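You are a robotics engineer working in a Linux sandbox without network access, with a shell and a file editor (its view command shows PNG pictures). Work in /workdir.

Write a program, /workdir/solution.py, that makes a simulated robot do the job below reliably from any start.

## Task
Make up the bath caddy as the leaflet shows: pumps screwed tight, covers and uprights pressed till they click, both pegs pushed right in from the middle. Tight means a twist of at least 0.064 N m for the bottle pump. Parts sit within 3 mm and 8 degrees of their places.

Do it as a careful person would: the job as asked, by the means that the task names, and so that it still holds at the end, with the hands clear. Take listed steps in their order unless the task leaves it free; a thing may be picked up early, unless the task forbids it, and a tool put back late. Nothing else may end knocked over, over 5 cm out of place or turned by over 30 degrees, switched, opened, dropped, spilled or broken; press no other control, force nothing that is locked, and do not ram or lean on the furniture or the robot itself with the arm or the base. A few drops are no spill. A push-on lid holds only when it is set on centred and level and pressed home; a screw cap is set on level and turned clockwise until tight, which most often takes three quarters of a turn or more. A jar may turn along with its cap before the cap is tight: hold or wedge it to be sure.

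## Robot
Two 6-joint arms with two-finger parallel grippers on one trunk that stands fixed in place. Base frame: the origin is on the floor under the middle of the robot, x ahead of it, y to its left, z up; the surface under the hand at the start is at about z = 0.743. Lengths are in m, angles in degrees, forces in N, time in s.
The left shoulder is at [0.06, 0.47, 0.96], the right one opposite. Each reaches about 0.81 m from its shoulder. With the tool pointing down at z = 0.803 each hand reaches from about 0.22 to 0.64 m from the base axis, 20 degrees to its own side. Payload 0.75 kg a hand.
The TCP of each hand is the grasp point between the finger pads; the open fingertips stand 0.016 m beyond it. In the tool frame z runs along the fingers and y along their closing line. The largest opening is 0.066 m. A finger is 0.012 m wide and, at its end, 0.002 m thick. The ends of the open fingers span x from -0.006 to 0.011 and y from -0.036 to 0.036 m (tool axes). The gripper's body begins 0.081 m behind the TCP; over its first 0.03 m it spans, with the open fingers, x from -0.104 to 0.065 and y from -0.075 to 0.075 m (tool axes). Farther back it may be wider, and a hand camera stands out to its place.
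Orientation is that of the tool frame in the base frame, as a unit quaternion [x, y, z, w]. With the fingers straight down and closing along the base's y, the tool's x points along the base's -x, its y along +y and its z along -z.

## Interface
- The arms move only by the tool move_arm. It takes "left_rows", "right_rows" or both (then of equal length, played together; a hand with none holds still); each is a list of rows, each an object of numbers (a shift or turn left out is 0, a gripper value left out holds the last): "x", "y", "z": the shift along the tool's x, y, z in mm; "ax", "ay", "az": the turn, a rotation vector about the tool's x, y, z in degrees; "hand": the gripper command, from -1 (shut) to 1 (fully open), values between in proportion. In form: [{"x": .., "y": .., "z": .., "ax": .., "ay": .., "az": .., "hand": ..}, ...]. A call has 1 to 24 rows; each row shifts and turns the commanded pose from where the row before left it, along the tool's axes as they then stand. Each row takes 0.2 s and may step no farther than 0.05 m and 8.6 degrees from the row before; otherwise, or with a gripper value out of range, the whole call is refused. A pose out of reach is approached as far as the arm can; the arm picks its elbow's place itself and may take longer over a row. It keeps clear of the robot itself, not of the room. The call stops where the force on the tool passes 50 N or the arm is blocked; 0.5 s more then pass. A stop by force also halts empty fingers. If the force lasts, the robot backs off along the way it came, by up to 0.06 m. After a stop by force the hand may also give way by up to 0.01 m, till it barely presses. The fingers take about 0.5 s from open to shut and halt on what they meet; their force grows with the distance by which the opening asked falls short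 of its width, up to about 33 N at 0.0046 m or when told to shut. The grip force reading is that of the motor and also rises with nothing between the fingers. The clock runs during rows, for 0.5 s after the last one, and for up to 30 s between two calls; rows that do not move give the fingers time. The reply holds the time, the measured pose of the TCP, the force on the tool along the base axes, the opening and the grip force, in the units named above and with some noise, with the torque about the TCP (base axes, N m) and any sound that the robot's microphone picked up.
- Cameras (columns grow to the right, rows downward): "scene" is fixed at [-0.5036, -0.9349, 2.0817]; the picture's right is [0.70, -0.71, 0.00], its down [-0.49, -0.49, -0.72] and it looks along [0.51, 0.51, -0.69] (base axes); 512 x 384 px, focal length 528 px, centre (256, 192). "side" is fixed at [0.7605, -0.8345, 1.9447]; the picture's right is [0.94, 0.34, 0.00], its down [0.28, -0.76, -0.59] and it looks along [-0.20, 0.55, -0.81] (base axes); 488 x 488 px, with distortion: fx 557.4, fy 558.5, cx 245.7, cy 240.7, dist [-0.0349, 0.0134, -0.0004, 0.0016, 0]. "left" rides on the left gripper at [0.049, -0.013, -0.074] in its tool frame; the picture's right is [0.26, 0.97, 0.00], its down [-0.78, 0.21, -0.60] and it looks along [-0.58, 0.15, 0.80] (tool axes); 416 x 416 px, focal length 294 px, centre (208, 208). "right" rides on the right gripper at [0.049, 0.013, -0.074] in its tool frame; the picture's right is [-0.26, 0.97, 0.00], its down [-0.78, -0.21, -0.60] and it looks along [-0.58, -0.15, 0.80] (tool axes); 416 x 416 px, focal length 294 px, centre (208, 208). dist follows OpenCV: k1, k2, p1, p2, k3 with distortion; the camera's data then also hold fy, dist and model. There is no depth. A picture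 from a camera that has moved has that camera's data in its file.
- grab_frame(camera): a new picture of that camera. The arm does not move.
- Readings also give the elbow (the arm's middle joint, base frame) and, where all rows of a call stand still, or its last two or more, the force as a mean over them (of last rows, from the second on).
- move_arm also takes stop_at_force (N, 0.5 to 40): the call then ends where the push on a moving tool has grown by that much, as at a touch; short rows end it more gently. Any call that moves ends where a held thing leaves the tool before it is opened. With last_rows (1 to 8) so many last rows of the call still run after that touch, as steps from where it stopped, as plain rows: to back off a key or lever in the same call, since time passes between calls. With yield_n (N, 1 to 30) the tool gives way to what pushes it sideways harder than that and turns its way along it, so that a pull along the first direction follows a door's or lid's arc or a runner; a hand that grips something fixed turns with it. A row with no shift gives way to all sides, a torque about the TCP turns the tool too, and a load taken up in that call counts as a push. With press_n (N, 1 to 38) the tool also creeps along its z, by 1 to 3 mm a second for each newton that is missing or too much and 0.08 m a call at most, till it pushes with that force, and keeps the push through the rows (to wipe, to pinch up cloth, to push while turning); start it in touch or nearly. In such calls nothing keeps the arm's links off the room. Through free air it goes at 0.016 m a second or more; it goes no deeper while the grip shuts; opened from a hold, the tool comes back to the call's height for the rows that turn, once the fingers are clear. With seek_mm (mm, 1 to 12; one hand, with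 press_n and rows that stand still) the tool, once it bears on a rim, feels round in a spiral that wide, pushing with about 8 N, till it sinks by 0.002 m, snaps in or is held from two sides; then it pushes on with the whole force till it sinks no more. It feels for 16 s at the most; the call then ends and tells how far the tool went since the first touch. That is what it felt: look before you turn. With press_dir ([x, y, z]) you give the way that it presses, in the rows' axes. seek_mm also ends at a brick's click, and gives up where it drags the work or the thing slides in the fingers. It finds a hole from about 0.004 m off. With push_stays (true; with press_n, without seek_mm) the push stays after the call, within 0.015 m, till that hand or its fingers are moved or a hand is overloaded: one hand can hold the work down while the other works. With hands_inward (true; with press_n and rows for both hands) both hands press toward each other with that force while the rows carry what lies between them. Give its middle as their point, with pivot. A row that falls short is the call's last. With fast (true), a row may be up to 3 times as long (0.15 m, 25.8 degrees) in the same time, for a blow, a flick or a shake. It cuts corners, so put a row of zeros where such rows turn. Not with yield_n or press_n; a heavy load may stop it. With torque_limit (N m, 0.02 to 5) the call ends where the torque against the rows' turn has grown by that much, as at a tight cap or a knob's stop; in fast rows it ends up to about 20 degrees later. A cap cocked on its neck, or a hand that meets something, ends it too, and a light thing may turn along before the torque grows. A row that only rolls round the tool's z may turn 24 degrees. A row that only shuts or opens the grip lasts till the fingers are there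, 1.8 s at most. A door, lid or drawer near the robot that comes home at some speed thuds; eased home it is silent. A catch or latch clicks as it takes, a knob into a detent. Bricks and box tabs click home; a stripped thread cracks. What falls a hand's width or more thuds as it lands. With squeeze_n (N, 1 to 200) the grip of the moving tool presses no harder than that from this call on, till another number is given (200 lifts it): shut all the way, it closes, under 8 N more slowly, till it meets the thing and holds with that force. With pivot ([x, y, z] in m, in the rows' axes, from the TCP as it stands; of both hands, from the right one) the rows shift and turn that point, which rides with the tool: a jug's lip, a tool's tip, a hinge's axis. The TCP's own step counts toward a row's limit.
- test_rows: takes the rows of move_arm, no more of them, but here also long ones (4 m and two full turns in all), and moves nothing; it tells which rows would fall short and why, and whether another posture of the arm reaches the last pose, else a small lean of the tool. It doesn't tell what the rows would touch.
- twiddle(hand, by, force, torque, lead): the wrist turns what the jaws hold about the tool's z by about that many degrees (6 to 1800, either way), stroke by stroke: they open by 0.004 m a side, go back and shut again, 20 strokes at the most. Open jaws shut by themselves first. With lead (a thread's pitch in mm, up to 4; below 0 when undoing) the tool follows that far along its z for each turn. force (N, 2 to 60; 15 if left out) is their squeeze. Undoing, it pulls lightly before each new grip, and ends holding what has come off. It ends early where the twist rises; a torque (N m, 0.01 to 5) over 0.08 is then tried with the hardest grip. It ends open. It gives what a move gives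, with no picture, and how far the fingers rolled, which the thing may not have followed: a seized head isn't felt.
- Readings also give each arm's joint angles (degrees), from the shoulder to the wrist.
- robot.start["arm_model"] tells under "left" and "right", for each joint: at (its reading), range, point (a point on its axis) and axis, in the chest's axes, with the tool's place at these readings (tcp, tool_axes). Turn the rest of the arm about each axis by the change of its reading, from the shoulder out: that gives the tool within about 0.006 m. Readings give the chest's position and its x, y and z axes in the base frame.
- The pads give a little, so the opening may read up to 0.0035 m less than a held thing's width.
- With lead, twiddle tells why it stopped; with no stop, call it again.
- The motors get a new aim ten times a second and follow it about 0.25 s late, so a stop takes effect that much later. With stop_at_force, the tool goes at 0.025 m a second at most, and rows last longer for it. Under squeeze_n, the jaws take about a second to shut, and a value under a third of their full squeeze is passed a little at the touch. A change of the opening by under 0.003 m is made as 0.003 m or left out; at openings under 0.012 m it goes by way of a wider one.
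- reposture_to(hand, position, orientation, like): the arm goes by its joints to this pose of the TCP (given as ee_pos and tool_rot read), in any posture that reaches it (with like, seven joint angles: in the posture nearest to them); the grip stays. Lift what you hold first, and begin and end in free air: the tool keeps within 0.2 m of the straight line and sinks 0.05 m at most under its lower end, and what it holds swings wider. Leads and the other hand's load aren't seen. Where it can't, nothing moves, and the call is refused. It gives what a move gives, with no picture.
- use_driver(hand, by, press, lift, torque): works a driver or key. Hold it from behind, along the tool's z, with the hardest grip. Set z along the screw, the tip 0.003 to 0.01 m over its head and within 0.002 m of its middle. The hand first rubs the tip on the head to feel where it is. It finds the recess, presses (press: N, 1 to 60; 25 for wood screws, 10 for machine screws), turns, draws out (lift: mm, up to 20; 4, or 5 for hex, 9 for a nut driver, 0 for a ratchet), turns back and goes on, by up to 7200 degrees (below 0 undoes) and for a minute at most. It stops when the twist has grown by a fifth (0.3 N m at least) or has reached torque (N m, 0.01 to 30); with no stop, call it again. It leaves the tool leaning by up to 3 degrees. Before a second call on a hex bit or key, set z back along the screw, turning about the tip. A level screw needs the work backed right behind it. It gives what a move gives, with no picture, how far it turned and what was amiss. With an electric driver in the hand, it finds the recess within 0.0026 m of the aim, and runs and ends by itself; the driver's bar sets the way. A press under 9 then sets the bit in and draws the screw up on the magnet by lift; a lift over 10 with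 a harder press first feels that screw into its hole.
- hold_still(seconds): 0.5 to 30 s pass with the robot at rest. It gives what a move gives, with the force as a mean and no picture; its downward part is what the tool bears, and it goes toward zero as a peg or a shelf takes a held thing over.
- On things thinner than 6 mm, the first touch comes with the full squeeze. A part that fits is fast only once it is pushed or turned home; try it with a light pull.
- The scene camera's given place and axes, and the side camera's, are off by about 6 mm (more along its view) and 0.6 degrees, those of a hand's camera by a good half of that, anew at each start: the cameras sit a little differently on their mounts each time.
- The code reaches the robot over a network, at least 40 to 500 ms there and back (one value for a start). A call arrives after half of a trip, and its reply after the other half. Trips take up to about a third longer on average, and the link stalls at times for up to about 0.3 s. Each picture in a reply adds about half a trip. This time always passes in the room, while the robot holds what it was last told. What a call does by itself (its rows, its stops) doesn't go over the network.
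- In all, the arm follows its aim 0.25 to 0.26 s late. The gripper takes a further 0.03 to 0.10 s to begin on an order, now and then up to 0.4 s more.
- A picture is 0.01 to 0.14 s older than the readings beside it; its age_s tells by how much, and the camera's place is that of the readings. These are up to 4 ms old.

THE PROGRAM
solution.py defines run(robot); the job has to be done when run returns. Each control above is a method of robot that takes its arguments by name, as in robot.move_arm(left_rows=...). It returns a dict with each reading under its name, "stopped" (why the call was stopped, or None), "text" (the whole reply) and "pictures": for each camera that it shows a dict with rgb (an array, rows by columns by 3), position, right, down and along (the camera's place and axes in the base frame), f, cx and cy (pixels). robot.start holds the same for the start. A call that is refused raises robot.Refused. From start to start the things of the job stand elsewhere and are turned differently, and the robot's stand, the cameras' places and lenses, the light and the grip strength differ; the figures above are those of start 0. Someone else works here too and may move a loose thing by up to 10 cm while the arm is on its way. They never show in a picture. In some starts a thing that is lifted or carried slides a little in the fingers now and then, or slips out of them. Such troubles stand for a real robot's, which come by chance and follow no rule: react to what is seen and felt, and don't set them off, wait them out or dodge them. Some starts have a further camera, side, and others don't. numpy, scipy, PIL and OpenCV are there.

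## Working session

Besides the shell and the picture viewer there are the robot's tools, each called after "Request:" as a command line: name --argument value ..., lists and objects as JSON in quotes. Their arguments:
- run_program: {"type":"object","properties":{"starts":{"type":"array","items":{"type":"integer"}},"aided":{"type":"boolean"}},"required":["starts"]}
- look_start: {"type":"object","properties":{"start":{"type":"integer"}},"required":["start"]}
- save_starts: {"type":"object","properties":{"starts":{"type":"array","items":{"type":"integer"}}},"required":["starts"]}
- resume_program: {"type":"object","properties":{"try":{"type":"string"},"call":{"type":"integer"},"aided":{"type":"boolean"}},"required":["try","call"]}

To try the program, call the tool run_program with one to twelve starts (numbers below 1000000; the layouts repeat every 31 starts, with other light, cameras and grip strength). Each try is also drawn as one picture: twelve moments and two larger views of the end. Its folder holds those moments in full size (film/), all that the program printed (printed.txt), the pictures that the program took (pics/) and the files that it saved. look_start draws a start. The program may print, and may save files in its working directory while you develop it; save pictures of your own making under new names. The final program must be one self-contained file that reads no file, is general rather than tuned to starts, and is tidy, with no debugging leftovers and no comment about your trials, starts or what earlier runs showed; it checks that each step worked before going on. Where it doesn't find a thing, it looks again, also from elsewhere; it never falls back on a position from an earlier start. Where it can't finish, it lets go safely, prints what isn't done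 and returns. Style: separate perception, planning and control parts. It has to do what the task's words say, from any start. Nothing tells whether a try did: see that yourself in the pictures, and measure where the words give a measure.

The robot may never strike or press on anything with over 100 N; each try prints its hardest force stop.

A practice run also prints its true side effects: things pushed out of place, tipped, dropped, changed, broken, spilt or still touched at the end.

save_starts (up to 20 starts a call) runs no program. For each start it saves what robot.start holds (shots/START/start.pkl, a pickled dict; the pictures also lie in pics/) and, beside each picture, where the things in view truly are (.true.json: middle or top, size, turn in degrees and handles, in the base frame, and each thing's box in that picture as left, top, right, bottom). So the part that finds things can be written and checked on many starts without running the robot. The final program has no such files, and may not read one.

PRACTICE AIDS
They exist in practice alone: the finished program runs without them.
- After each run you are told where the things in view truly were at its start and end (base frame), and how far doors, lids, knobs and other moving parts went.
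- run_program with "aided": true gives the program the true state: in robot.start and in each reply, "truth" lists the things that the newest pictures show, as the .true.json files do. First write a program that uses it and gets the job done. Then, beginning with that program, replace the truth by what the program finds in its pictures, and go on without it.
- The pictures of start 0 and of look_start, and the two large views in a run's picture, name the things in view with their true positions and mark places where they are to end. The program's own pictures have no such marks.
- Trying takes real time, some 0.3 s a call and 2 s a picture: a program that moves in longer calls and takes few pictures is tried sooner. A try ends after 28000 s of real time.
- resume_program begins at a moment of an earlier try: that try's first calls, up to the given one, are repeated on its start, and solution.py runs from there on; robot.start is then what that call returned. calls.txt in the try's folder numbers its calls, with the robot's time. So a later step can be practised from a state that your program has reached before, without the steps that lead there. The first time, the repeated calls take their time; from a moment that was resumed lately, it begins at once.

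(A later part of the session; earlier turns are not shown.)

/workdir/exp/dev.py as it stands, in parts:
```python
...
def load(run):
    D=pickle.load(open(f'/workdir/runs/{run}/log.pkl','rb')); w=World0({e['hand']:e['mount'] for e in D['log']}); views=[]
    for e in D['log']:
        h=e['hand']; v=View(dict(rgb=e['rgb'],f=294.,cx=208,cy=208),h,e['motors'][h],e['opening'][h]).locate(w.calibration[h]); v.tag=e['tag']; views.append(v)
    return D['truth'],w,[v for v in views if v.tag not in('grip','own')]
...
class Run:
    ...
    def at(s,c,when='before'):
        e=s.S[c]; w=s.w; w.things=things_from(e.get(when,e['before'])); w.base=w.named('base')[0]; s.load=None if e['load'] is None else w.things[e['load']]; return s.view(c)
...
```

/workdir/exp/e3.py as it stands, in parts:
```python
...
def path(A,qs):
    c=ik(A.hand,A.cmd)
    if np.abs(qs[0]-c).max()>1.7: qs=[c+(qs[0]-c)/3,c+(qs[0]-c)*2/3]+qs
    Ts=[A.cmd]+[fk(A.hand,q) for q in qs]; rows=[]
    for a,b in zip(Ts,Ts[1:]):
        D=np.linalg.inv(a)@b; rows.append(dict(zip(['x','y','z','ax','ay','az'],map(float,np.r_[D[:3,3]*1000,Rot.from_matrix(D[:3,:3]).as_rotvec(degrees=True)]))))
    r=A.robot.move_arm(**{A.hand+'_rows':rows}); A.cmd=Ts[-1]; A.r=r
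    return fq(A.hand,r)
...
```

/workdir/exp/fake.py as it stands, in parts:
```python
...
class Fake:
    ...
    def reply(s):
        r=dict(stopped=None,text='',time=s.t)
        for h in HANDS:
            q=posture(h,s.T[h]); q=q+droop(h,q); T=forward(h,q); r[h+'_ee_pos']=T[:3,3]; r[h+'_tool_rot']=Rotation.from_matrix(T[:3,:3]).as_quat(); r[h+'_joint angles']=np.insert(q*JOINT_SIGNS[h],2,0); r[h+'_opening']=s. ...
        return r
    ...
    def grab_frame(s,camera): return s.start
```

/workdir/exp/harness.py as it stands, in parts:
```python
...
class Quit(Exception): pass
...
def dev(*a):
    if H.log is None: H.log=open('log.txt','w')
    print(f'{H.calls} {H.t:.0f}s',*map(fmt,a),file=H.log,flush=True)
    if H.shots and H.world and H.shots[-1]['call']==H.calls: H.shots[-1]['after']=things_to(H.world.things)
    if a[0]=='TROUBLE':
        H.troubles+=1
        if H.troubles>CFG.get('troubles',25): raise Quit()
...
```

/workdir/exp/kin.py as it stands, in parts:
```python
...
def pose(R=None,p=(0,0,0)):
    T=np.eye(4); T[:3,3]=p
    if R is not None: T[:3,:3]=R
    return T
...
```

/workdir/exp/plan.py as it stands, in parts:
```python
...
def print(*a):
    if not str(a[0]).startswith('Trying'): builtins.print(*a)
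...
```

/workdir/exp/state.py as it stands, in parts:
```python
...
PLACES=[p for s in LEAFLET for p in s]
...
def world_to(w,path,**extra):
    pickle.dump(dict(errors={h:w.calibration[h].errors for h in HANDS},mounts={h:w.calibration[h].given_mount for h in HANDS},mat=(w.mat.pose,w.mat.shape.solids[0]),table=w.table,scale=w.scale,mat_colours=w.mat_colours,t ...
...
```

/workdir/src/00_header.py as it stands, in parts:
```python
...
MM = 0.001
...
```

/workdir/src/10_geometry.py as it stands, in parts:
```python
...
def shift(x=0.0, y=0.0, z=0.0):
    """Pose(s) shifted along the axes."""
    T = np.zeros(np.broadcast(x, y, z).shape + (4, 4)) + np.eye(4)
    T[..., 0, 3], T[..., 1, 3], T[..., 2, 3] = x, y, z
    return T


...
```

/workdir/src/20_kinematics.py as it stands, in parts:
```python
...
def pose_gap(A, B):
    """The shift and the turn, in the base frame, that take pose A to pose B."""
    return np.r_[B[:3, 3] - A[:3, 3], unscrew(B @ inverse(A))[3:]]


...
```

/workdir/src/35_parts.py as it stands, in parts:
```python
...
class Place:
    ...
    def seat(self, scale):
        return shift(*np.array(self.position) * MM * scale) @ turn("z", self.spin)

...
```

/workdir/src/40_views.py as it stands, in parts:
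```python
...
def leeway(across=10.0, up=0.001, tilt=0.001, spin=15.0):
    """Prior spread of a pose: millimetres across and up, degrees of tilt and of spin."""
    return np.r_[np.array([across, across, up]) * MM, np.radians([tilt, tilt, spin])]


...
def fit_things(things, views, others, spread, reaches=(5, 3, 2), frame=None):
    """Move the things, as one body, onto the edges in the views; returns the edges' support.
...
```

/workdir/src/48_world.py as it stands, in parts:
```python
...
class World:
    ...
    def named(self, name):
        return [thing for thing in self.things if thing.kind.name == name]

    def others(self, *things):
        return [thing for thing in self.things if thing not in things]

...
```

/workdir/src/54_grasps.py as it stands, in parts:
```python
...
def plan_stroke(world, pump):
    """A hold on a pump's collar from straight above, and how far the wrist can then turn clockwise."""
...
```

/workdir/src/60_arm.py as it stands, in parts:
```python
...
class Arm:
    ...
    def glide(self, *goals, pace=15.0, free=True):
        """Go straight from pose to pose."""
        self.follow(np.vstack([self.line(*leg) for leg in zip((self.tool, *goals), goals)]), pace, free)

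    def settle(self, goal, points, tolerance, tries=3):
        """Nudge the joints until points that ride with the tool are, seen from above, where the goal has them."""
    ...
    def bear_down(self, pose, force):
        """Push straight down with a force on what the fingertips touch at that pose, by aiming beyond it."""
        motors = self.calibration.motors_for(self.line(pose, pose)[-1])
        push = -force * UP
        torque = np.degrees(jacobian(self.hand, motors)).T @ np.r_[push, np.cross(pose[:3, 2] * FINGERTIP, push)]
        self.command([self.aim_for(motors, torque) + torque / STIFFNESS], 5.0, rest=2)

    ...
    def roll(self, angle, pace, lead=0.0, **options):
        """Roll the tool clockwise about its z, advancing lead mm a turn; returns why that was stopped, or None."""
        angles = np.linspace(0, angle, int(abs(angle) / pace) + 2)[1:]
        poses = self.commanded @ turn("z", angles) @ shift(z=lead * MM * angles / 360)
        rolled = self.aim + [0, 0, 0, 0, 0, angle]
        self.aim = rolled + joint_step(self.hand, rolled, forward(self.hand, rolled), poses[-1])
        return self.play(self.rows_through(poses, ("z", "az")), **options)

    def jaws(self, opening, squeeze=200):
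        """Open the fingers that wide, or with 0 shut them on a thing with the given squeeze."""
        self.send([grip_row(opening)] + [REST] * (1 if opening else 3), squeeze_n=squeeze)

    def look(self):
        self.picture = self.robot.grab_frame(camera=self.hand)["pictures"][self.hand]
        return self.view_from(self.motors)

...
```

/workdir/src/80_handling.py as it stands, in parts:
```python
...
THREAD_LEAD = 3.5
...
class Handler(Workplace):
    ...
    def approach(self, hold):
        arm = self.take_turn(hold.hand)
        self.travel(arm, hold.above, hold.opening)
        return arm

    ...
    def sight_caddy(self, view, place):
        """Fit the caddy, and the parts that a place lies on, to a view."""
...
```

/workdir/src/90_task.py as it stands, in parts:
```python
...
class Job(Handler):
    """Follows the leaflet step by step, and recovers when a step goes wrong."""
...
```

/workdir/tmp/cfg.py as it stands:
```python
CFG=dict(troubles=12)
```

View /workdir/tmp/m.png

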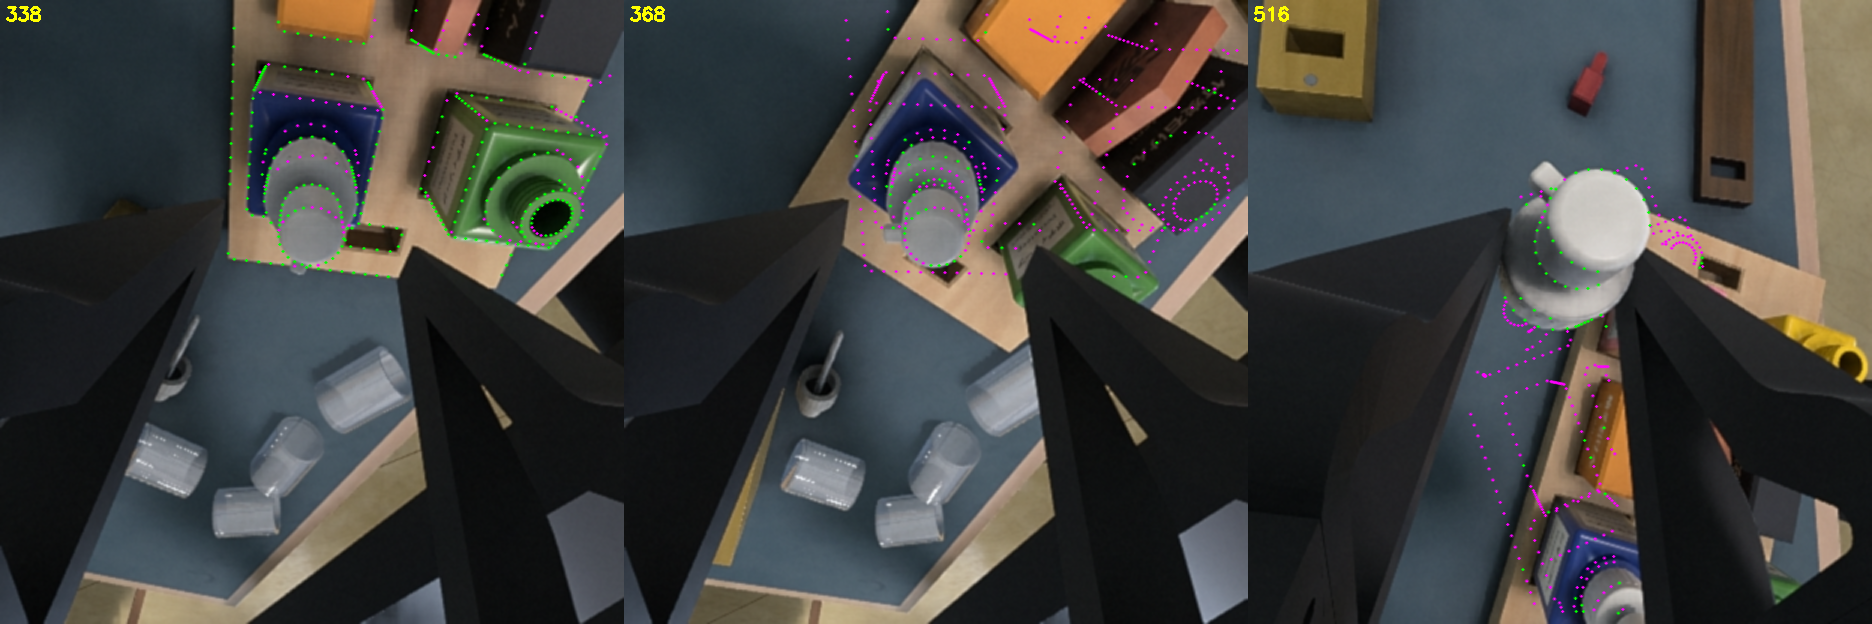

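```bash
cd /workdir; cat src/60_arm.py; grep -n -E "^(35[5-7]|36[3-5])" runs/028_start16/calls.txt | cut -c1-250; cat exp/harness.py
```

```text
# ======================================================================================================
# Control: one arm
# ======================================================================================================

FRICTION = np.array([0.3, 0.6, 0.45, 0.22, 0.15, 0.3])      # degrees by which a moving joint trails its aim
STIFFNESS = np.radians([43, 265, 227, 78, 37, 10.4])        # N m for each degree that it is held back
ROW_AXES = ("x", "y", "z", "ax", "ay", "az")
REST = {"x": 0.0}


def grip_row(opening):
    return {"hand": float(np.clip(2 * opening / FULL_OPENING - 1, -1, 1))}


def eased(hand, aims, pace):
    """Poses, one for each row, that lead through the postures at up to pace mm a row, easing in and out."""
    aims, marks = measure_path(hand, aims, pace, min(7.8, pace / 2))
    for count in itertools.count(1):
        speeds = np.minimum(np.arange(count, 0, -1) ** 1.5 / 7, np.minimum(np.arange(count) + 0.5, 1))
        if speeds.sum() >= marks[-1]:
            return forward(hand, respace(aims, marks, np.cumsum(speeds) * marks[-1] / speeds.sum()))


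class Arm:
    """Moves one tool to where it truly should be, allowing for the joints' give and friction."""

    def __init__(self, robot, hand, calibration):
        self.robot, self.hand, self.calibration = robot, hand, calibration
        self.bias, self.friction = np.zeros(6), FRICTION
        self.load = self.load_pose = None       # the thing in the fingers, and its pose in the tool's frame
        self.clicks, self.picture = 0, None
        self.note(robot.start)
        self.anchor()

    @property
    def tool(self):
        return self.calibration.tool(self.motors)

    @property
    def posture(self):
        return self.motors + joint_step(self.hand, self.motors, forward(self.hand, self.motors), self.tool)

    @property
    def shut(self):
        return self.opening < MM

    def note(self, reply):
        self.reply = reply
        self.motors, self.opening = read_joints(self.hand, reply), reply[f"{self.hand}_opening"]
        heard = reply["text"].partition("heard:")[2]
        self.clicks += "click" in heard or "snap" in heard
        if self.load:
            self.load.pose = self.tool @ self.load_pose

    def outline(self):
        """Points all over the gripper and its load, in the tool's frame."""
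        points = gripper_points(self.opening)
        return np.vstack([points, carry(self.load_pose, self.load.shape.skin)]) if self.load else points

    def aim_for(self, motors, way=0.0):
        """The command that brings the motors to these angles when they come the given way."""
        return motors - droop(self.hand, motors) + self.bias + self.friction * np.clip(way / 0.05, -1, 1)

    def anchor(self, aim=None):
        """Command a posture outright, by default the present one: rows let the command drift, and stops lose it."""
        self.aim, self.adrift = self.aim_for(self.motors) if aim is None else aim, 0
        pose = self.commanded = forward(self.hand, self.aim)
        try:
            self.note(self.robot.reposture_to(hand=self.hand, position=pose[:3, 3].tolist(),
                                              orientation=Rotation.from_matrix(pose[:3, :3]).as_quat().tolist(),
                                              like=list(self.reply[f"{self.hand}_joint angles"])))
        except self.robot.Refused as refusal:
            print(f"The {self.hand} arm keeps its command: {refusal}")

    def rows_through(self, poses, axes=ROW_AXES):
        """Rows that take the command through the poses, rounded as the robot rounds them."""
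        rows = []
        for pose in poses:
            step = unscrew(inverse(self.commanded) @ pose)
            step = np.r_[(step[:3] / MM).round(1), np.degrees(step[3:]).round(2)] * np.isin(ROW_AXES, axes)
            self.commanded = self.commanded @ screw(np.r_[step[:3] * MM, np.radians(step[3:])])
            rows.append(dict(zip(ROW_AXES, step.tolist())))
        return rows

    def play(self, rows, **options):
        """Play rows; returns why they were stopped, or None if they all ran."""
        for first in range(0, len(rows), 24):
            self.note(self.robot.move_arm(**{f"{self.hand}_rows": rows[first:first + 24]}, **options))
            self.adrift += 1
            if self.reply["stopped"] or "out of reach" in self.reply["text"]:
                reason = self.reply["stopped"] or "out of reach"
                self.anchor()
                return reason
        return None

    def send(self, rows, **options):
        reason = self.play(rows, **options)
        if self.load and self.shut:
            raise Trouble(f"the {self.load.kind.name} has slipped out of the fingers")
        if reason:
            raise Trouble(f"the {self.hand} arm was stopped ({reason})")

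    def command(self, aims, pace, rest=1, opening=None):
        rows = self.rows_through(eased(self.hand, np.vstack([self.aim, *aims]), pace))
        if opening:
            rows[len(rows) // 2].update(grip_row(opening))
        self.aim = aims[-1]
        self.send(rows + [REST] * rest)

    def follow(self, postures, pace=40.0, free=True, opening=None):
        """Pass through the postures; in free air, learn from where the joints come to rest."""
        path = [self.motors] + [self.calibration.motors_for(q) for q in postures]
        aims = [self.aim_for(motors, motors - before) for before, motors in zip(path, path[1:])]
        self.command(aims, pace, opening=opening)
        if free:
            if self.adrift > 5:
                self.anchor(self.aim)
            way = path[-1] - path[-2]
            self.learn(path[-1], np.sign(way) * (np.abs(way) > 0.05))

    def learn(self, motors, way):
        """Correct the joints' bias and friction by how far the driven ones have missed."""
        miss = np.abs(way) * np.clip(motors - self.motors, -0.4, 0.4)
        self.bias = np.clip(self.bias + 0.15 * miss, -1.2, 1.2)
        self.friction = np.clip(self.friction + 0.1 * miss * way, 0.3 * FRICTION, 2 * FRICTION)

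    def line(self, start, goal):
        """Postures on the straight way between two poses."""
        gap = pose_gap(start, goal)
        count = 1 + int(max(np.linalg.norm(gap[:3]) / 0.008, np.linalg.norm(gap[3:]) / 0.05))
        postures = posture(self.hand, blend(start, goal, np.r_[0.15, 1:count + 1] / count))
        if joint_margin(postures[-1]) < -5 or np.abs(postures[-1] - self.motors).max() > 150:
            raise Trouble(f"the {self.hand} arm does not reach")
        return postures[joint_margin(postures) > -99]

    def glide(self, *goals, pace=15.0, free=True):
        """Go straight from pose to pose."""
        self.follow(np.vstack([self.line(*leg) for leg in zip((self.tool, *goals), goals)]), pace, free)

    def settle(self, goal, points, tolerance, tries=3):
        """Nudge the joints until points that ride with the tool are, seen from above, where the goal has them."""
        motors = self.calibration.motors_for(self.line(goal, goal)[-1])
        for _ in range(tries):
            miss = (carry(self.tool, points) - carry(goal, points)) * [1, 1, 0.4]
            if np.linalg.norm(miss, axis=-1).max() < tolerance:
                break
            way = motors - self.motors
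            way = np.sign(way) * (np.abs(way) > [0.03, 0.06, 0.05, 0.06, 0.06, 0.1])
            self.command([self.aim_for(motors, way)], 5.0)
            self.learn(motors, way)

    def bear_down(self, pose, force):
        """Push straight down with a force on what the fingertips touch at that pose, by aiming beyond it."""
        motors = self.calibration.motors_for(self.line(pose, pose)[-1])
        push = -force * UP
        torque = np.degrees(jacobian(self.hand, motors)).T @ np.r_[push, np.cross(pose[:3, 2] * FINGERTIP, push)]
        self.command([self.aim_for(motors, torque) + torque / STIFFNESS], 5.0, rest=2)

    def relax(self):
        self.command([self.aim_for(self.motors)], 10.0, rest=0)

    def roll(self, angle, pace, lead=0.0, **options):
        """Roll the tool clockwise about its z, advancing lead mm a turn; returns why that was stopped, or None."""
        angles = np.linspace(0, angle, int(abs(angle) / pace) + 2)[1:]
        poses = self.commanded @ turn("z", angles) @ shift(z=lead * MM * angles / 360)
        rolled = self.aim + [0, 0, 0, 0, 0, angle]
        self.aim = rolled + joint_step(self.hand, rolled, forward(self.hand, rolled), poses[-1])
        return self.play(self.rows_through(poses, ("z", "az")), **options)

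    def jaws(self, opening, squeeze=200):
        """Open the fingers that wide, or with 0 shut them on a thing with the given squeeze."""
        self.send([grip_row(opening)] + [REST] * (1 if opening else 3), squeeze_n=squeeze)

    def look(self):
        self.picture = self.robot.grab_frame(camera=self.hand)["pictures"][self.hand]
        return self.view_from(self.motors)

    def view_from(self, motors):
        """The last picture as if taken in some posture, which tells what would be in sight there."""
        return View(self.picture, self.hand, motors, self.opening).locate(self.calibration)
355:355 768.3 s move_arm
356:356 774.8 s move_arm
357:357 776.0 s reposture_to
363:363 788.6 s move_arm
364:364 790.4 s move_arm
365:365 791.6 s reposture_to
import time,os,traceback
np.set_printoptions(precision=1,suppress=True,linewidth=250)
MD=np.r_[[1000]*3,[57.3]*3]
class H: calls=0; t=0; log=None; world=None; shots=[]; troubles=0; t0=time.time()
class Quit(Exception): pass
def fmt(a):
    if isinstance(a,(float,np.floating)): return '%.2f'%a if abs(a)<10 else '%.1f'%a
    if isinstance(a,(tuple,list,np.ndarray)): return '['+' '.join(('%.1f'%x).replace('.0','') for x in np.ravel(a))+']'
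    return str(a)
def dev(*a):
    if H.log is None: H.log=open('log.txt','w')
    print(f'{H.calls} {H.t:.0f}s',*map(fmt,a),file=H.log,flush=True)
    if H.shots and H.world and H.shots[-1]['call']==H.calls: H.shots[-1]['after']=things_to(H.world.things)
    if a[0]=='TROUBLE':
        H.troubles+=1
        if H.troubles>CFG.get('troubles',25): raise Quit()
class Spy:
    def __init__(s,r): s.r=r; s.start=r.start; s.Refused=r.Refused
    def __getattr__(s,n):
        def f(**k):
            H.calls+=1; r=getattr(s.r,n)(**k); H.t=r.get('time',H.t)
            x=[l for l in r['text'].split('\n') if l and not l.startswith(('time','left','right','chest'))]
            if n!='grab_frame' and (x or r['stopped']): dev('   >>',' | '.join(x).replace('; the commanded pose is now the measured one','')[:200])
            return r
        return f
_look=Arm.look
def look_(s):
    v=_look(s); H.shots.append(dict(call=H.calls,hand=s.hand,motors=s.motors,opening=s.opening,before=things_to(H.world.things),load=H.world.things.index(s.load) if s.load else None)); v.call=H.calls; return v
Arm.look=look_
_cmd=Arm.command; H.ctl=[]
def cmd_(s,aims,pace,**k):
    e=dict(h=s.hand,a0=s.aim.copy(),m0=s.motors,aims=np.array(aims),bias=s.bias.copy(),fr=s.friction.copy(),pace=pace,who=[f.name for f in traceback.extract_stack(limit=5)][:-1],load=s.load.kind.name if s.load else '',call=H.calls)
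    _cmd(s,aims,pace,**k); H.ctl.append(dict(e,m=s.motors))
Arm.command=cmd_
def checkpoint(job,tag):
    dev('=====',tag,'cpu %.0f real %.0f'%(time.process_time(),time.time()-H.t0))
    world_to(job.world,f'cp{H.calls}.pkl',finished=[PLACES.index(p) for p in job.finished],ctl={h:(a.bias,a.friction) for h,a in job.arms.items()},calls=H.calls)
    if tag=='survey': world_to(job.world,'world.pkl',views=[[v.call for v in g] for g in getattr(job,'views',())]); dev(' '.join(f'{t.kind.name[:3]}{t.score*100:.0f}' for t in job.world.things),'k',job.world.scale,'lack',str([k for k in KINDS if job.world.lacking(KINDS[k])]))
    if str(tag) in CFG.get('stop',()): raise Quit()
def run(robot):
    robot=Spy(robot); cp=CFG.get('resume')
    H.world=w=world_from(cp) if cp else World(robot.start)
    if cp: H.calls=w.extra['calls']
    job=Job(robot,w)
    if cp:
        job.finished={PLACES[i] for i in w.extra['finished']}
        for h in w.extra.get('ctl',()): job.arms[h].bias,job.arms[h].friction=w.extra['ctl'][h]
    try:
        job.make_up_caddy(); checkpoint(job,'end'); job.persist(4,job.withdraw)
    except Quit: pass
    except Exception: print(traceback.format_exc()[-700:]); dev(traceback.format_exc())
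    finally: pickle.dump(H.shots,open('shots.pkl','wb')); pickle.dump(H.ctl,open('ctl.pkl','wb'))
    print('done',len(job.finished),'of 20; troubles',H.troubles,'cpu %.0f'%time.process_time())
def print(*a,**k):
    import builtins
    if not str(a[0]).startswith('Trying'): builtins.print(*a,**k)
```

```bash
cd /workdir; ls exp; for d in runs/0{0,1,2}*; do f=$d/printed.txt; [ -f $d/log.txt ] && f=$d/log.txt; echo -n "$(basename $d):$(grep -c -i -E 'torque|stroke|crack' $f) "; done; echo; grep -l -i crack runs/*/printed.txt runs/*/log.txt; grep -h stroke runs/028_start1[1345]/log.txt | awk '$6=="True"' | cut -c1-80 | paste - - | head -20
```

```text
arm0.py
basefit.py
blue.py
colours.py
core0.py
cov.py
crops.py
ctl.py
ctl2.py
det.py
dev.py
dry.py
e1.py
e2.py
e3.py
e4.py
e5.py
e6.py
e7.py
e8.py
errfit.py
fake.py
grip.py
grip2.py
harness.py
kin.py
leaf.py
mat.py
ortho.py
ov.py
pickviews.py
plan.py
poe.py
pv.py
pv2.py
shapefit.py
show.py
state.py
t0.py
t1.py
t2.py
t3.py
002_start1: 004_start0:16 005_start0:0 005_start1:0 006_start0:0 006_start14:0 006_start2:0 006_start24:0 006_start28:0 006_start30:0 008_start0:0 009_start0:0 010_start0:0 011_start0:0 011_start1:0 011_start10:0 011_start2:0 011_start3:0 011_start4:0 011_start5:0 011_start6:0 011_start7:0 011_start8:0 011_start9:0 012_start0:0 013_start0:0 014_start0:4 015_start0:1 016_start0:3 017_start0:0 018_start0:3 019_start0:0 020_start0:0 021_start0:5 022_start0:0 023_start0:0 024_start0:10 025_start0:5 026_start0:0 027_start0:0 028_start11:24 028_start12:0 028_start13:27 028_start14:20 028_start15:24 028_start16:6 
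365 735s stroke 234.9 874.5 True False [1.7 -0.4 -0.6] 25.9	372 746s stroke 3.31 877.9 True True [0.4 0.4 0.5] 26.4
442 912s stroke 238.0 876.3 True False [-1.2 1.2 -1.1] 25.9	448 923s stroke 2.98 879.3 True True [-1.1 -0.3 -0.9] 26.4
506 1059s stroke 227.6 867.0 True False [-1.3 -1 -2.7] 25.9	512 1069s stroke 6.71 873.7 True True [-0.4 1.2 0.2] 26.4
778 1588s stroke 237.7 876.7 True False [2 -0.1 -0.8] 25.9	784 1597s stroke 1.70 878.4 True True [-3.6 2.1 0.5] 25.9
314 573s stroke 17.5 656.2 True False [-0.9 0.3 -0.7] 23.9	319 580s stroke 9.10 665.3 True True [-0.3 0.7 -0.2] 23.9
381 713s stroke 27.1 666.4 True False [0.4 0.1 -0.2] 23.4	387 720s stroke 2.51 668.9 True True [-0.3 -0.3 -0.1] 23.5
433 831s stroke 16.6 655.8 True False [-1.4 -0.7 -1.1] 24.1	439 839s stroke 9.59 665.4 True True [0.1 0.5 0.6] 23.7
532 1004s stroke 109.2 657.1 True False [-0.1 0.8 0.8] 24.1	537 1012s stroke 12.5 669.6 True True [-1.9 0.6 0.4] 23.7
363 703s stroke 275.6 594.9 True False [-0.8 0.6 -1.3] 25.2	369 713s stroke 5.34 600.3 True True [-0.7 0.4 -0.4] 25.2
417 825s stroke 276.9 596.6 True False [0.3 2.4 -2.5] 24.5	424 837s stroke 3.21 599.8 True True [-0.4 -0.4 0.4] 25.2
473 947s stroke 282.7 602.5 True False [0.8 -0.1 -3.6] 24.5	479 957s stroke 3.17 605.7 True True [0.4 0.6 0.9] 25.2
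611 1228s stroke 273.6 593.3 True False [-0.3 1.3 -0.3] 24.8	617 1239s stroke 2.43 595.8 True True [-1.4 1.3 -0.4] 24.5
498 984s stroke 160.8 799.5 True False [1.5 0.7 -0.3] 23.9	505 995s stroke 8.72 808.2 True True [-1.9 0.6 -0.4] 23.5
594 1206s stroke 137.2 776.3 True False [0.8 -1.1 -2.8] 23.4	600 1219s stroke 31.0 807.3 True True [-0.7 0.4 0.8] 24.0
676 1396s stroke 156.0 795.2 True False [-0.2 -0.3 0.4] 23.4	681 1405s stroke 10.8 805.9 True True [-0.3 -0.2 0] 23.6
763 1596s stroke 170.0 809.0 True False [-0.6 2.3 2.3] 24.0	771 1610s stroke 4.55 813.5 True True [0.2 0.3 0] 23.4grep: runs/002_start1/printed.txt: No such file or directory
```

```bash
cd /workdir; grep -i -E 'torque|stroke|crack' runs/004_start0/printed.txt | cut -c1-200 | head -8; for r in 014 016 018; do echo == $r; grep -i -E -B1 -A3 'torque|stroke|crack' runs/${r}_start0/log.txt | cut -c1-180 | head -30; done
```

```text
dict_keys(['stopped', 'text', 'time', 'left_ee_pos', 'left_tool_rot', 'left_force', 'left_wrist_torque', 'left_opening', 'left_grip_force', 'left_joint angles', 'left_elbow', 'right_ee_pos', 'right_to
left_wrist_torque: [-0.13, -0.03, 0.02]
right_wrist_torque: [-0.01, -0.11, -0.12]
left_wrist_torque: [-0.03, 0.2, 0.09]
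right_wrist_torque: [0.0, -0.05, -0.11]
left_wrist_torque: [0.01, 0.02, -0.05]
right_wrist_torque: [0.01, -0.04, -0.09]
left_wrist_torque: [-0.07, -0.08, -0.13]
== 014
== 016
== 018grep: runs/014_start0/log.txt: No such file or directory
grep: runs/016_start0/log.txt: No such file or directory
grep: runs/018_start0/log.txt: No such file or directory
```

```bash
cd /workdir; for r in 016 018; do echo == $r; cut -c1-170 runs/${r}_start0/printed.txt | tail -32; done; cat exp/e8.py | cut -c1-220 | head -40
```

```text
== 016
shut t 281 q -164.0 tz 0.060 Fz 0.5 g 12.8 op 25.5 [ 0.4 -0.2 -0. ] []
8.0 0.08 t 286 q -84.6 tz 0.140 Fz -0.2 g 12.1 op 25.5 [-0.2 -1.1  0.1] []
8.0 0.08 t 288 q -4.5 tz 0.110 Fz -0.6 g 12.0 op 25.5 [-0.2 -1.  -0.9] []
8.0 0.08 t 291 q 75.6 tz 0.120 Fz 0.9 g 12.1 op 25.5 [-0.2 -1.  -1.8] []
8.0 0.08 t 296 q 155.6 tz 0.100 Fz 0.6 g 0.8 op 7.6 [-0.6  1.1 -1.5] ['stopped in row 10 (right hand): the held thing left the tool; the commanded pose is now the measure
1.5 0.08 t 300 q 167.2 tz 0.110 Fz -0.6 g 26.0 op 0.0 [-1.1  2.4 -1. ] []
1.5 0.08 t 302 q 172.7 tz 0.060 Fz 0.2 g 25.4 op 0.0 [-0.9  2.5 -1. ] ['stopped in row 7 (right hand): the torque grew by the amount asked; the commanded pose is now the 
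1.5 0.08 t 304 q 172.6 tz -0.040 Fz 0.6 g 25.9 op 0.0 [-1.1  3.4 -0.7] ['stopped in row 3 (right hand): the torque grew by the amount asked; the commanded pose is now the
1.0 0.15 t 306 q 172.6 tz -0.030 Fz -0.3 g 25.7 op 0.0 [-0.8  3.8 -0.8] ['stopped in row 4 (right hand): the torque grew by the amount asked; the commanded pose is now th
Traceback (most recent call last):
  File "solution.py", line 1194, in run
    try: test(robot)
         ~~~~^^^^^^^
  File "solution.py", line 1211, in test
    a.jaws(.042); a.anchor(); a.over(a.tool@turn('z',-90),0); a.jaws(0); a.pic('hard')
                              ~~~~~~^^^^^^^^^^^^^^^^^^^^^^^^
  File "solution.py", line 1157, in over
    s.follow(np.vstack([s.line(T0,a),np.linspace(qa,qb,8)[1:],s.line(b,T)]))
                        ~~~~~~^^^^^^
  File "solution.py", line 1108, in line
    raise Trouble(f"the {self.hand} arm does not reach")
<run_path>.Trouble: the right arm does not reach
== 018
shut q -164.0 tz -0.02 g 33.2 op 25.2 [ 0.2 -0.1  0. ]
 q 125.1 tz -0.12 g 33.0 op 25.2 [-1.   0.5 -0.9] stopped in row 23 (right hand): the torque grew by the amount asked; t
 q 128.9 tz -0.07 g 33.1 op 25.2 [-1.2  0.6 -0.8] stopped in row 3 (right hand): the torque grew by the amount asked; th
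 q 130.6 tz -0.11 g 33.3 op 25.2 [-1.8  1.2 -0.8] stopped in row 3 (right hand): the torque grew by the amount asked; th
 q 150.0 tz 0.20 g 29.3 op 24.1 [-1.8  1.6 -0.6]
313 hover: e [ 0.6 -0.3 -0.3] [-0.3  0.1  0.1] F [ 3.2 -4.7 -4. ] op 60.5 g 0.0
Traceback (most recent call last):
  File "solution.py", line 1194, in run
    try: test(robot)
         ~~~~^^^^^^^
  File "solution.py", line 1218, in test
    H=pick(w,a,t,pinch('left',p,np.cross(UP,p-shoulder('left')),30),.04,10,.09)
  File "solution.py", line 1176, in pick
    a.glide(T); a.say('down',T); a.settle(T,[0,0,0],.001); a.say('settled',T); a.jaws(0,sq); a.say('shut',T)
    ~~~~~~~^^^
  File "solution.py", line 1112, in glide
    self.follow(self.line(self.tool, goal), pace, free)
                ~~~~~~~~~^^^^^^^^^^^^^^^^^
  File "solution.py", line 1108, in line
    raise Trouble(f"the {self.hand} arm does not reach")
<run_path>.Trouble: the left arm does not reach
def run(robot):
    import pickle,time
    w=World(robot.start); h='left'; rng=np.random.default_rng(1); LOG=[]
    a=Arm(robot,h,w.calibration[h]); b=Arm(robot,'right',w.calibration['right']); b.follow([PARKED['right']]); a.anchor()
    t0=time.time()
    while len(LOG)<500 and time.time()-t0<240:
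        T=shift(rng.uniform(.18,.42),rng.uniform(-.1,.65),rng.choice([.76,.78,.83,.9]))@turn('z',rng.uniform(-110,110))@turn('y',-rng.uniform(0,70))@TOOL_DOWN@turn('z',rng.choice([0,180]))
        q=posture(h,T)
        if joint_margin(q)<1: continue
        s=unscrew(inverse(a.commanded)@T)
        try: r=robot.test_rows(left_rows=[dict(zip(ROW_AXES,np.r_[s[:3]*1000,np.degrees(s[3:])].tolist()))])['text']
        except robot.Refused as e: r='REF '+str(e)
        LOG.append((T,q,r))
    pickle.dump(LOG,open('e8.pkl','wb'))
```

```bash
cd /workdir; cat exp/state.py; cat tools/mk.sh; grep -n -A26 "^def plan_stroke" src/54_grasps.py; python - <<'E'
import json,glob
d=json.load(open(glob.glob('/workdir/shots/16/pics/*scene*true.json')[0]))
t=d if isinstance(d,list) else d.get('things',d)
print(str(t)[:700])
E
```

```text
import pickle
PLACES=[p for s in LEAFLET for p in s]
def things_to(ts): return [(t.kind.name,t.pose.copy(),t.kind.rests.index(t.rest) if t.rest in t.kind.rests else -1,PLACES.index(t.place) if t.place else None,t.score,None if t.kind.name in KINDS else t.shape.solids[0]) for t in ts]
def things_from(T): return [Thing(KINDS[n],p,KINDS[n].rests[r] if r>=0 else Rest(firm=False),sc,None if s is None else PLACES[s]) if c is None else solid(n,c/MM,pose=p) for n,p,r,s,sc,c in T]
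def world_to(w,path,**extra):
    pickle.dump(dict(errors={h:w.calibration[h].errors for h in HANDS},mounts={h:w.calibration[h].given_mount for h in HANDS},mat=(w.mat.pose,w.mat.shape.solids[0]),table=w.table,scale=w.scale,mat_colours=w.mat_colours,things=things_to(w.things),**extra),open(path,'wb'))
def world_from(path):
    W=pickle.load(open(path,'rb')); w=World(pickle.load(open('/workdir/shots/0/start.pkl','rb')))
    w.calibration={h:Calibration(h,W['mounts'][h]) for h in HANDS}
    w.scale=KINDS['base'].shape.corners[:,2].max()/.028; w.rescale(W['table']-w.table,W['scale']/w.scale)
    for h in HANDS: w.calibration[h].correct(W['errors'][h])
    w.things=things_from(W['things']); w.base=w.named('base')[0]
    w.mat=solid('mat',W['mat'][1]/MM,pose=W['mat'][0]); w.mat_colours=W.get('mat_colours'); w.extra=W
    return w
#!/bin/bash
# usage: mk.sh files... -> solution.py
cd /workdir; python3 - "$@" <<'PY'
import sys
open('solution.py','w').write('\n\n'.join(open(f).read().strip('\n')+'\n' for f in sys.argv[1:]))
PY
python3 -m py_compile solution.py
286:def plan_stroke(world, pump):
287-    """A hold on a pump's collar from straight above, and how far the wrist can then turn clockwise."""
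288-    hand = nearer_hand(pump.middle)
289-    tool = shift(*carry(pump.pose, [0, 0, 61 * MM * world.scale]) + FINGERTIP * UP) @ TOOL_DOWN
290-    tools = tool @ turn("z", np.arange(-160, 161, 10) - np.nan_to_num(posture(hand, tool)[5]))
291-    width, spare = 26 * MM * world.scale, 16
292-    clear = clearance(world, hand, posture(hand, tools), gripper_points(width + spare * MM),
293-                      world.others(*world.caddy)) > 0.004
294-    stretches, _ = ndimage.label(clear)
295-    longest = np.flatnonzero(stretches == np.bincount(stretches, clear).argmax())
296-    hold = best_hold(world, plain_holds(tools[longest[:1]], width, 0.047, hands=[hand]), [], (spare,))
297-    return hold, 10.0 * (len(longest) - 1)
298-
299-
300-def stations_for_base(world):
301-    """Places for the base from which a hand can screw on every pump, best first, with the loose things in the way."""
302-    base = world.base
303-    x, y, spin = (grid.ravel() for grid in np.meshgrid(np.arange(0.3, 0.53, 0.008), np.arange(-0.2, 0.201, 0.008),
304-                                                       np.arange(-120, 121, 5)))
305-    poses = np.vstack([[base.pose], shift(x, y, world.table) @ turn("z", heading(base.pose[:, 0]) + spin)])
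306-    necks = carry(poses, np.array([(*pocket, 0) for pocket in BOTTLE_POCKETS.values()]) * MM * world.scale)
307-    reach = reach_to(necks).max(1)
308-    overhang = world.mat.distance(carry(poses, base.shape.corners[::2])).max(1)
309-    costs = (np.r_[0, 2 + np.abs(spin) / 120] + 3 * np.linalg.norm(poses[:, :3, 3] - base.pose[:3, 3], axis=1)
310-             + 2 * poses[:, 0, 0] ** 2 + 6 * np.abs(poses[:, 1, 3]) + 12 * np.abs(poses[:, 0, 3] - 0.4)
311-             + 80 * np.clip(reach - 0.555, 0, 1) + 40 * np.clip(overhang + 0.01, 0, 1))
312-    fit = (reach < 0.587) & (overhang < 0.025)
[{'name': 'caddy base', 'centre': [0.423, -0.043, 0.754], 'size': [0.264, 0.144, 0.029], 'yaw': 93.0, 'tilt': 0, 'foot_top_z': [0.74, 0.769], 'box': [212, 146, 283, 221]}, {'name': 'blue refill bottle', 'centre': [0.275, 0.432, 0.785], 'size': [0.043, 0.043, 0.091], 'yaw': -76.0, 'tilt': 0, 'foot_top_z': [0.74, 0.831], 'box': [254, 74, 266, 98]}, {'name': 'pink refill bottle', 'centre': [0.563, -0.149, 0.785], 'size': [0.043, 0.043, 0.091], 'yaw': -159.0, 'tilt': 0, 'foot_top_z': [0.74, 0.831], 'box': [273, 199, 291, 227]}, {'name': 'green refill bottle', 'centre': [0.352, 0.186, 0.785], 'size': [0.043, 0.043, 0.091], 'yaw': -73.0, 'tilt': 0, 'foot_top_z': [0.74, 0.831], 'box': [249, 113, 26
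```

```bash
cd /workdir; export OMP_NUM_THREADS=1; cat > exp/mkcp.py <<'E'
# mkcp.py RUN CALL [place to mark as occupied by nearest part]
import sys
exec(open('/workdir/exp/dev.py').read())
R=Run(sys.argv[1]); c=int(sys.argv[2]); R.at(c,'after'); w=R.w
last=max(int(os.path.basename(f)[2:-4]) for f in glob.glob(R.d+'/cp*.pkl') if int(os.path.basename(f)[2:-4])<=c); X=pickle.load(open(f'{R.d}/cp{last}.pkl','rb'))
for name in sys.argv[3:]:
    p=[p for p in PLACES if str(p)==name][0]; t=min(w.named(p.part),key=lambda t:np.linalg.norm(t.pose[:3,3]-w.seat(p)[:3,3])); t.place=p
world_to(w,f'{R.d}/cp{c}.pkl',finished=X['finished'],ctl=X['ctl'],calls=c)
E
python exp/mkcp.py 028_start16 335 "back left pump"
cat > tools/dev.sh <<'E'
#!/bin/bash
# usage: dev.sh 'dict(resume=..., stop=[...], troubles=..)' [extra file]
cd /workdir; echo "CFG=${1:-dict()}" > tmp/cfg.py; tools/mk.sh src/*.py exp/state.py tmp/cfg.py exp/harness.py $2
E
cat > exp/x1.py <<'E'
def test(self):
    world=self.world; pump=[t for t in world.named('pump') if t.place][0]
    arm=self.approach(plan_stroke(world,pump)[0]); view=self.look(arm); self.sight_caddy(view,pump.place)
    fit_things([pump],[view],world.others(pump),leeway(1.5,0.5))
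    hold,sweep=plan_stroke(world,pump); grip=hold.tool
    def tr(tag):
        T=arm.robot.grab_frame(camera=arm.hand)['truth']
        b=[t for t in T if t['name']=='caddy base']; p=min([t for t in T if 'pump' in t['name']],key=lambda t:np.linalg.norm(np.array(t['centre'])-pump.middle)); bl=[t for t in T if t['name'].startswith('blue')]
        dev(tag,'q',arm.motors[5],'defl',arm.aim[5]-arm.motors[5],'tz',arm.reply['left_wrist_torque'][2],'F',arm.reply['left_force'],'op',arm.opening/MM,'pump',p['yaw'],p['foot_top_z'][1]*1000,'bot',bl and bl[0]['yaw'],'base',b and b[0]['yaw'],b and np.array(b[0]['centre'][:2])*1000,pose_gap(grip,arm.tool)[:3]/MM)
    arm.glide(shift(z=0.04)@grip,grip,pace=12.0)
    for s in range(2):
        arm.settle(grip,np.zeros(3),MM); arm.jaws(0); tr('shut')
        for k in range(2): arm.roll(160,8,THREAD_LEAD); tr('roll')
        arm.jaws(hold.opening); grip=shift(z=-THREAD_LEAD*MM*320/360)@grip; arm.roll(-320,22)
    arm.settle(grip,np.zeros(3),MM); arm.jaws(0); tr('shut')
    arm.roll(90,8,THREAD_LEAD); tr('roll')
    for k in range(14): arm.roll(5,3); tr('step')
    arm.bear_down(arm.tool,10); tr('press')
    for k in range(12): arm.roll(4,3); tr('step')
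    arm.jaws(hold.opening); tr('open')
    raise Quit()
Job.make_up_caddy=test
E
tools/dev.sh 'dict(resume="/workdir/runs/028_start16/cp335.pkl")' exp/x1.py
```

```text
(no output)
```

Request:
resume_program --try "028_start16" --call 335 --aided true

```text
start 16: the program ran to its end; ended at 823 s after 87 calls; force stops 0; side effects: caddy blue is still touched; caddy pump2 is still touched; picture: runs/029_start16/film.png
truly, at the start (base frame, m): caddy base middle [0.423, -0.043, 0.754], turned 93.0 degrees; blue refill bottle middle [0.275, 0.432, 0.785], turned -76.0 degrees; pink refill bottle middle [0.563, -0.149, 0.785], turned -159.0 degrees; green refill bottle middle [0.352, 0.186, 0.785], turned -73.0 degrees; yellow refill bottle middle [0.565, -0.047, 0.785], turned 69.0 degrees; orange wrapped soap middle [0.608, -0.503, 0.771], turned 87.0 degrees; black wrapped soap middle [0.466, -0.234, 0.771], turned 152.0 degrees; wooden bath token middle [0.573, -0.404, 0.779], turned -87.0 degrees; caddy handle middle [0.3, -0.33, 0.746], turned -90.0 degrees; locking peg middle [0.398, -0.272, 0.749], turned -110.0 degrees; locking peg middle [0.395, -0.412, 0.749], turned 0.0 degrees; bottle pump middle [0.465, 0.41, 0.759], turned -109.0 degrees; clear pump cover middle [0.276, 0.149, 0.76], turned 71.0 degrees; bottle pump middle [0.581, 0.218, 0.759], turned 149.0 degrees; clear pump cover middle [0.285, 0.241, 0.76], turned -87.0 degrees; bottle pump middle [0.396, 0.186, 0.759], turned 157.0 degrees
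truly, at the end (base frame, m): caddy base middle [0.333, -0.017, 0.754], turned 62.0 degrees; blue refill bottle middle [0.398, 0.02, 0.792], turned 150.0 degrees; pink refill bottle middle [0.338, -0.092, 0.791], turned -118.0 degrees; green refill bottle middle [0.329, 0.057, 0.791], turned -118.0 degrees; yellow refill bottle middle [0.269, -0.056, 0.791], turned 62.0 degrees; orange wrapped soap middle [0.368, -0.035, 0.777], turned -118.0 degrees; black wrapped soap middle [0.299, 0.001, 0.777], turned 62.0 degrees; wooden bath token middle [0.333, -0.017, 0.782], turned -118.0 degrees; caddy handle middle [0.3, -0.33, 0.746], turned -90.0 degrees; locking peg middle [0.398, -0.272, 0.749], turned -110.0 degrees; locking peg middle [0.395, -0.412, 0.749], turned 0.0 degrees; bottle pump middle [0.465, 0.41, 0.759], turned -109.0 degrees; clear pump cover middle [0.276, 0.149, 0.76], turned 71.0 degrees; bottle pump middle [0.399, 0.02, 0.813], turned 100.0 degrees; bottle pump middle [0.396, 0.186, 0.759], turned 157.0 degrees; clear pump cover middle [0.365, 0.293, 0.76], turned -9.0 degrees
done 7 of 20; troubles 0 cpu 4
```

```bash
cd /workdir; cut -d' ' -f3- runs/029_start16/log.txt | cut -c1-150
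```

```text
caddy 0.64 [0.9 -0.4 0.2 -0.1 -0.1 0]
host [-0.4 0.6 -0]
shut q -161.7 defl -0.09 tz 0.03 F [0.5 -0.5 2.7] op 25.6 pump -167.0 870.0 bot -157.0 base 113.0 [384 -54] [0.1 -0.4 0.5]
roll q -2.12 defl 0.30 tz 0.12 F [3.9 -5.3 6] op 25.6 pump 33.0 868.0 bot -159.0 base 113.0 [384 -54] [0.6 0 -0.7]
roll q 157.8 defl 0.43 tz 0.11 F [4.2 -6.3 7] op 25.6 pump -127.0 867.0 bot -159.0 base 113.0 [384 -54] [1.1 0.3 -2.1]
shut q -162.0 defl -0.03 tz -0.07 F [4.1 -5.8 0.6] op 25.4 pump -126.0 867.0 bot -158.0 base 113.0 [384 -54] [-0.2 -0.4 -0.6]
roll q -2.43 defl 0.37 tz 0.09 F [8.6 -10.9 -1.1] op 25.4 pump 75.0 869.0 bot -157.0 base 113.0 [384 -54] [1 -1.4 1]
roll q 157.5 defl 0.45 tz 0.05 F [-3.1 4.5 -4.1] op 25.4 pump -85.0 866.0 bot -159.0 base 113.0 [384 -54] [0.2 -0.5 -1.6]
shut q -161.9 defl -0.12 tz -0.07 F [6.6 -9.5 1.3] op 25.2 pump -84.0 864.0 bot -157.0 base 113.0 [384 -54] [0.1 -0.2 -0.7]
roll q -72.3 defl 0.37 tz 0.08 F [-1 0.8 0.3] op 25.2 pump -174.0 864.0 bot -157.0 base 113.0 [384 -54] [0.3 0.8 -0.9]
step q -67.5 defl 0.54 tz 0.12 F [3.6 -4.2 0.4] op 25.2 pump -179.0 864.0 bot -158.0 base 113.0 [384 -54] [0.8 0.4 -0.9]
step q -62.6 defl 0.64 tz 0.16 F [-2.2 3.6 0] op 25.2 pump 176.0 864.0 bot -159.0 base 113.0 [384 -54] [0.8 0.6 -1.6]
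step q -57.7 defl 0.75 tz 0.18 F [-2 4.4 0.2] op 25.2 pump 171.0 864.0 bot -159.0 base 113.0 [384 -54] [0.9 0.7 -1.6]
step q -52.5 defl 0.56 tz 0.15 F [-2.3 3.9 0.4] op 25.2 pump 166.0 864.0 bot -159.0 base 113.0 [384 -54] [0.9 0.7 -1.7]
step q -47.4 defl 0.47 tz 0.16 F [-4.1 5.6 -0.1] op 25.2 pump 161.0 864.0 bot -159.0 base 113.0 [384 -54] [0.8 0.8 -1.7]
step q -42.4 defl 0.46 tz 0.24 F [3.1 -4.7 0.2] op 25.2 pump 156.0 864.0 bot -159.0 base 113.0 [384 -54] [0.8 0.8 -1.7]
step q -37.4 defl 0.46 tz 0.31 F [3.1 -4.1 0.5] op 25.2 pump 151.0 864.0 bot -159.0 base 113.0 [384 -54] [0.9 0.7 -1.7]
step q -32.8 defl 0.84 tz 0.39 F [0.7 -3 0.9] op 25.2 pump 146.0 864.0 bot -164.0 base 109.0 [376 -52] [-0.4 0.8 -1.7]
step q -28.0 defl 1.02 tz 0.54 F [-0.2 -1 1.1] op 25.2 pump 142.0 864.0 bot -169.0 base 104.0 [369 -51] [-0.8 0.7 -1.7]
step q -22.7 defl 0.71 tz 0.29 F [-9.3 11.3 0.3] op 25.2 pump 136.0 864.0 bot -174.0 base 98.0 [362 -48] [-1.3 1.3 -1.8]
step q -17.6 defl 0.59 tz 0.29 F [2 -2 1.2] op 25.2 pump 131.0 864.0 bot -179.0 base 93.0 [356 -45] [-1.2 1.4 -1.5]
step q -12.8 defl 0.78 tz 0.42 F [0 -1.5 -0.1] op 25.2 pump 126.0 864.0 bot 176.0 base 89.0 [351 -42] [-0.8 0.9 -1.5]
step q -7.73 defl 0.75 tz 0.45 F [-0.2 -1 0.7] op 25.2 pump 121.0 864.0 bot 171.0 base 83.0 [346 -38] [-0.7 0.9 -1.5]
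step q -2.92 defl 0.95 tz 0.44 F [-0.8 0.1 0.8] op 25.2 pump 117.0 864.0 bot 166.0 base 79.0 [341 -34] [-0.8 0.9 -1.5]
press q -2.91 defl -0.01 tz 0.09 F [-3.6 5.7 10.9] op 25.2 pump 117.0 863.0 bot 166.0 base 79.0 [341 -34] [-0.9 0.8 -2.3]
step q -0.49 defl 1.56 tz 0.76 F [-1.3 0.4 11.8] op 25.2 pump 115.0 863.0 bot 164.0 base 77.0 [338 -31] [-2 1.5 -2.4]
step q 3.47 defl 1.60 tz 0.75 F [4.9 -8.6 14.5] op 25.6 pump 114.0 863.0 bot 164.0 base 77.0 [338 -31] [-2.3 0.8 -2.8]
step q 7.78 defl 1.29 tz 0.72 F [0 -0.2 13.1] op 25.6 pump 113.0 863.0 bot 163.0 base 76.0 [336 -29] [-3.2 1.7 -2.9]
step q 11.8 defl 1.27 tz 0.65 F [-2.5 1.7 10.4] op 25.7 pump 113.0 863.0 bot 163.0 base 76.0 [336 -29] [-3.3 1.6 -3.1]
step q 15.9 defl 1.20 tz 0.60 F [-2.8 2 11] op 25.6 pump 113.0 863.0 bot 163.0 base 76.0 [336 -29] [-3.3 1.6 -3.4]
step q 20.1 defl 1.01 tz 0.58 F [-2.7 3.4 11.4] op 25.4 pump 113.0 863.0 bot 163.0 base 76.0 [336 -29] [-3.3 1.7 -3.6]
step q 23.9 defl 1.17 tz 0.60 F [-3.4 3.2 12.3] op 25.0 pump 113.0 863.0 bot 163.0 base 76.0 [336 -29] [-3.4 2.3 -3.7]
step q 27.5 defl 1.58 tz 0.81 F [2.1 -4.6 14.6] op 24.8 pump 113.0 863.0 bot 163.0 base 75.0 [336 -29] [-3 2.6 -3.8]
step q 31.2 defl 1.83 tz 0.91 F [4 -6.5 13.9] op 25.0 pump 111.0 863.0 bot 161.0 base 74.0 [336 -28] [-2.3 2.5 -3.8]
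step q 35.4 defl 1.66 tz 0.92 F [3.5 -6.9 13.9] op 25.0 pump 108.0 863.0 bot 158.0 base 70.0 [333 -24] [-2.3 3.2 -3.7]
step q 39.3 defl 1.73 tz 0.86 F [-6.8 8.6 10.4] op 25.0 pump 105.0 863.0 bot 155.0 base 67.0 [330 -20] [-2.5 3.7 -3.7]
step q 43.2 defl 1.84 tz 0.93 F [-5.8 5.3 13] op 25.0 pump 101.0 863.0 bot 151.0 base 64.0 [328 -17] [-1.9 3.5 -3.7]
open q 44.8 defl 0.28 tz 0.24 F [3.7 -6 15.4] op 42.7 pump 100.0 864.0 bot 150.0 base 62.0 [333 -17] [-2.9 2 -3.8]
```

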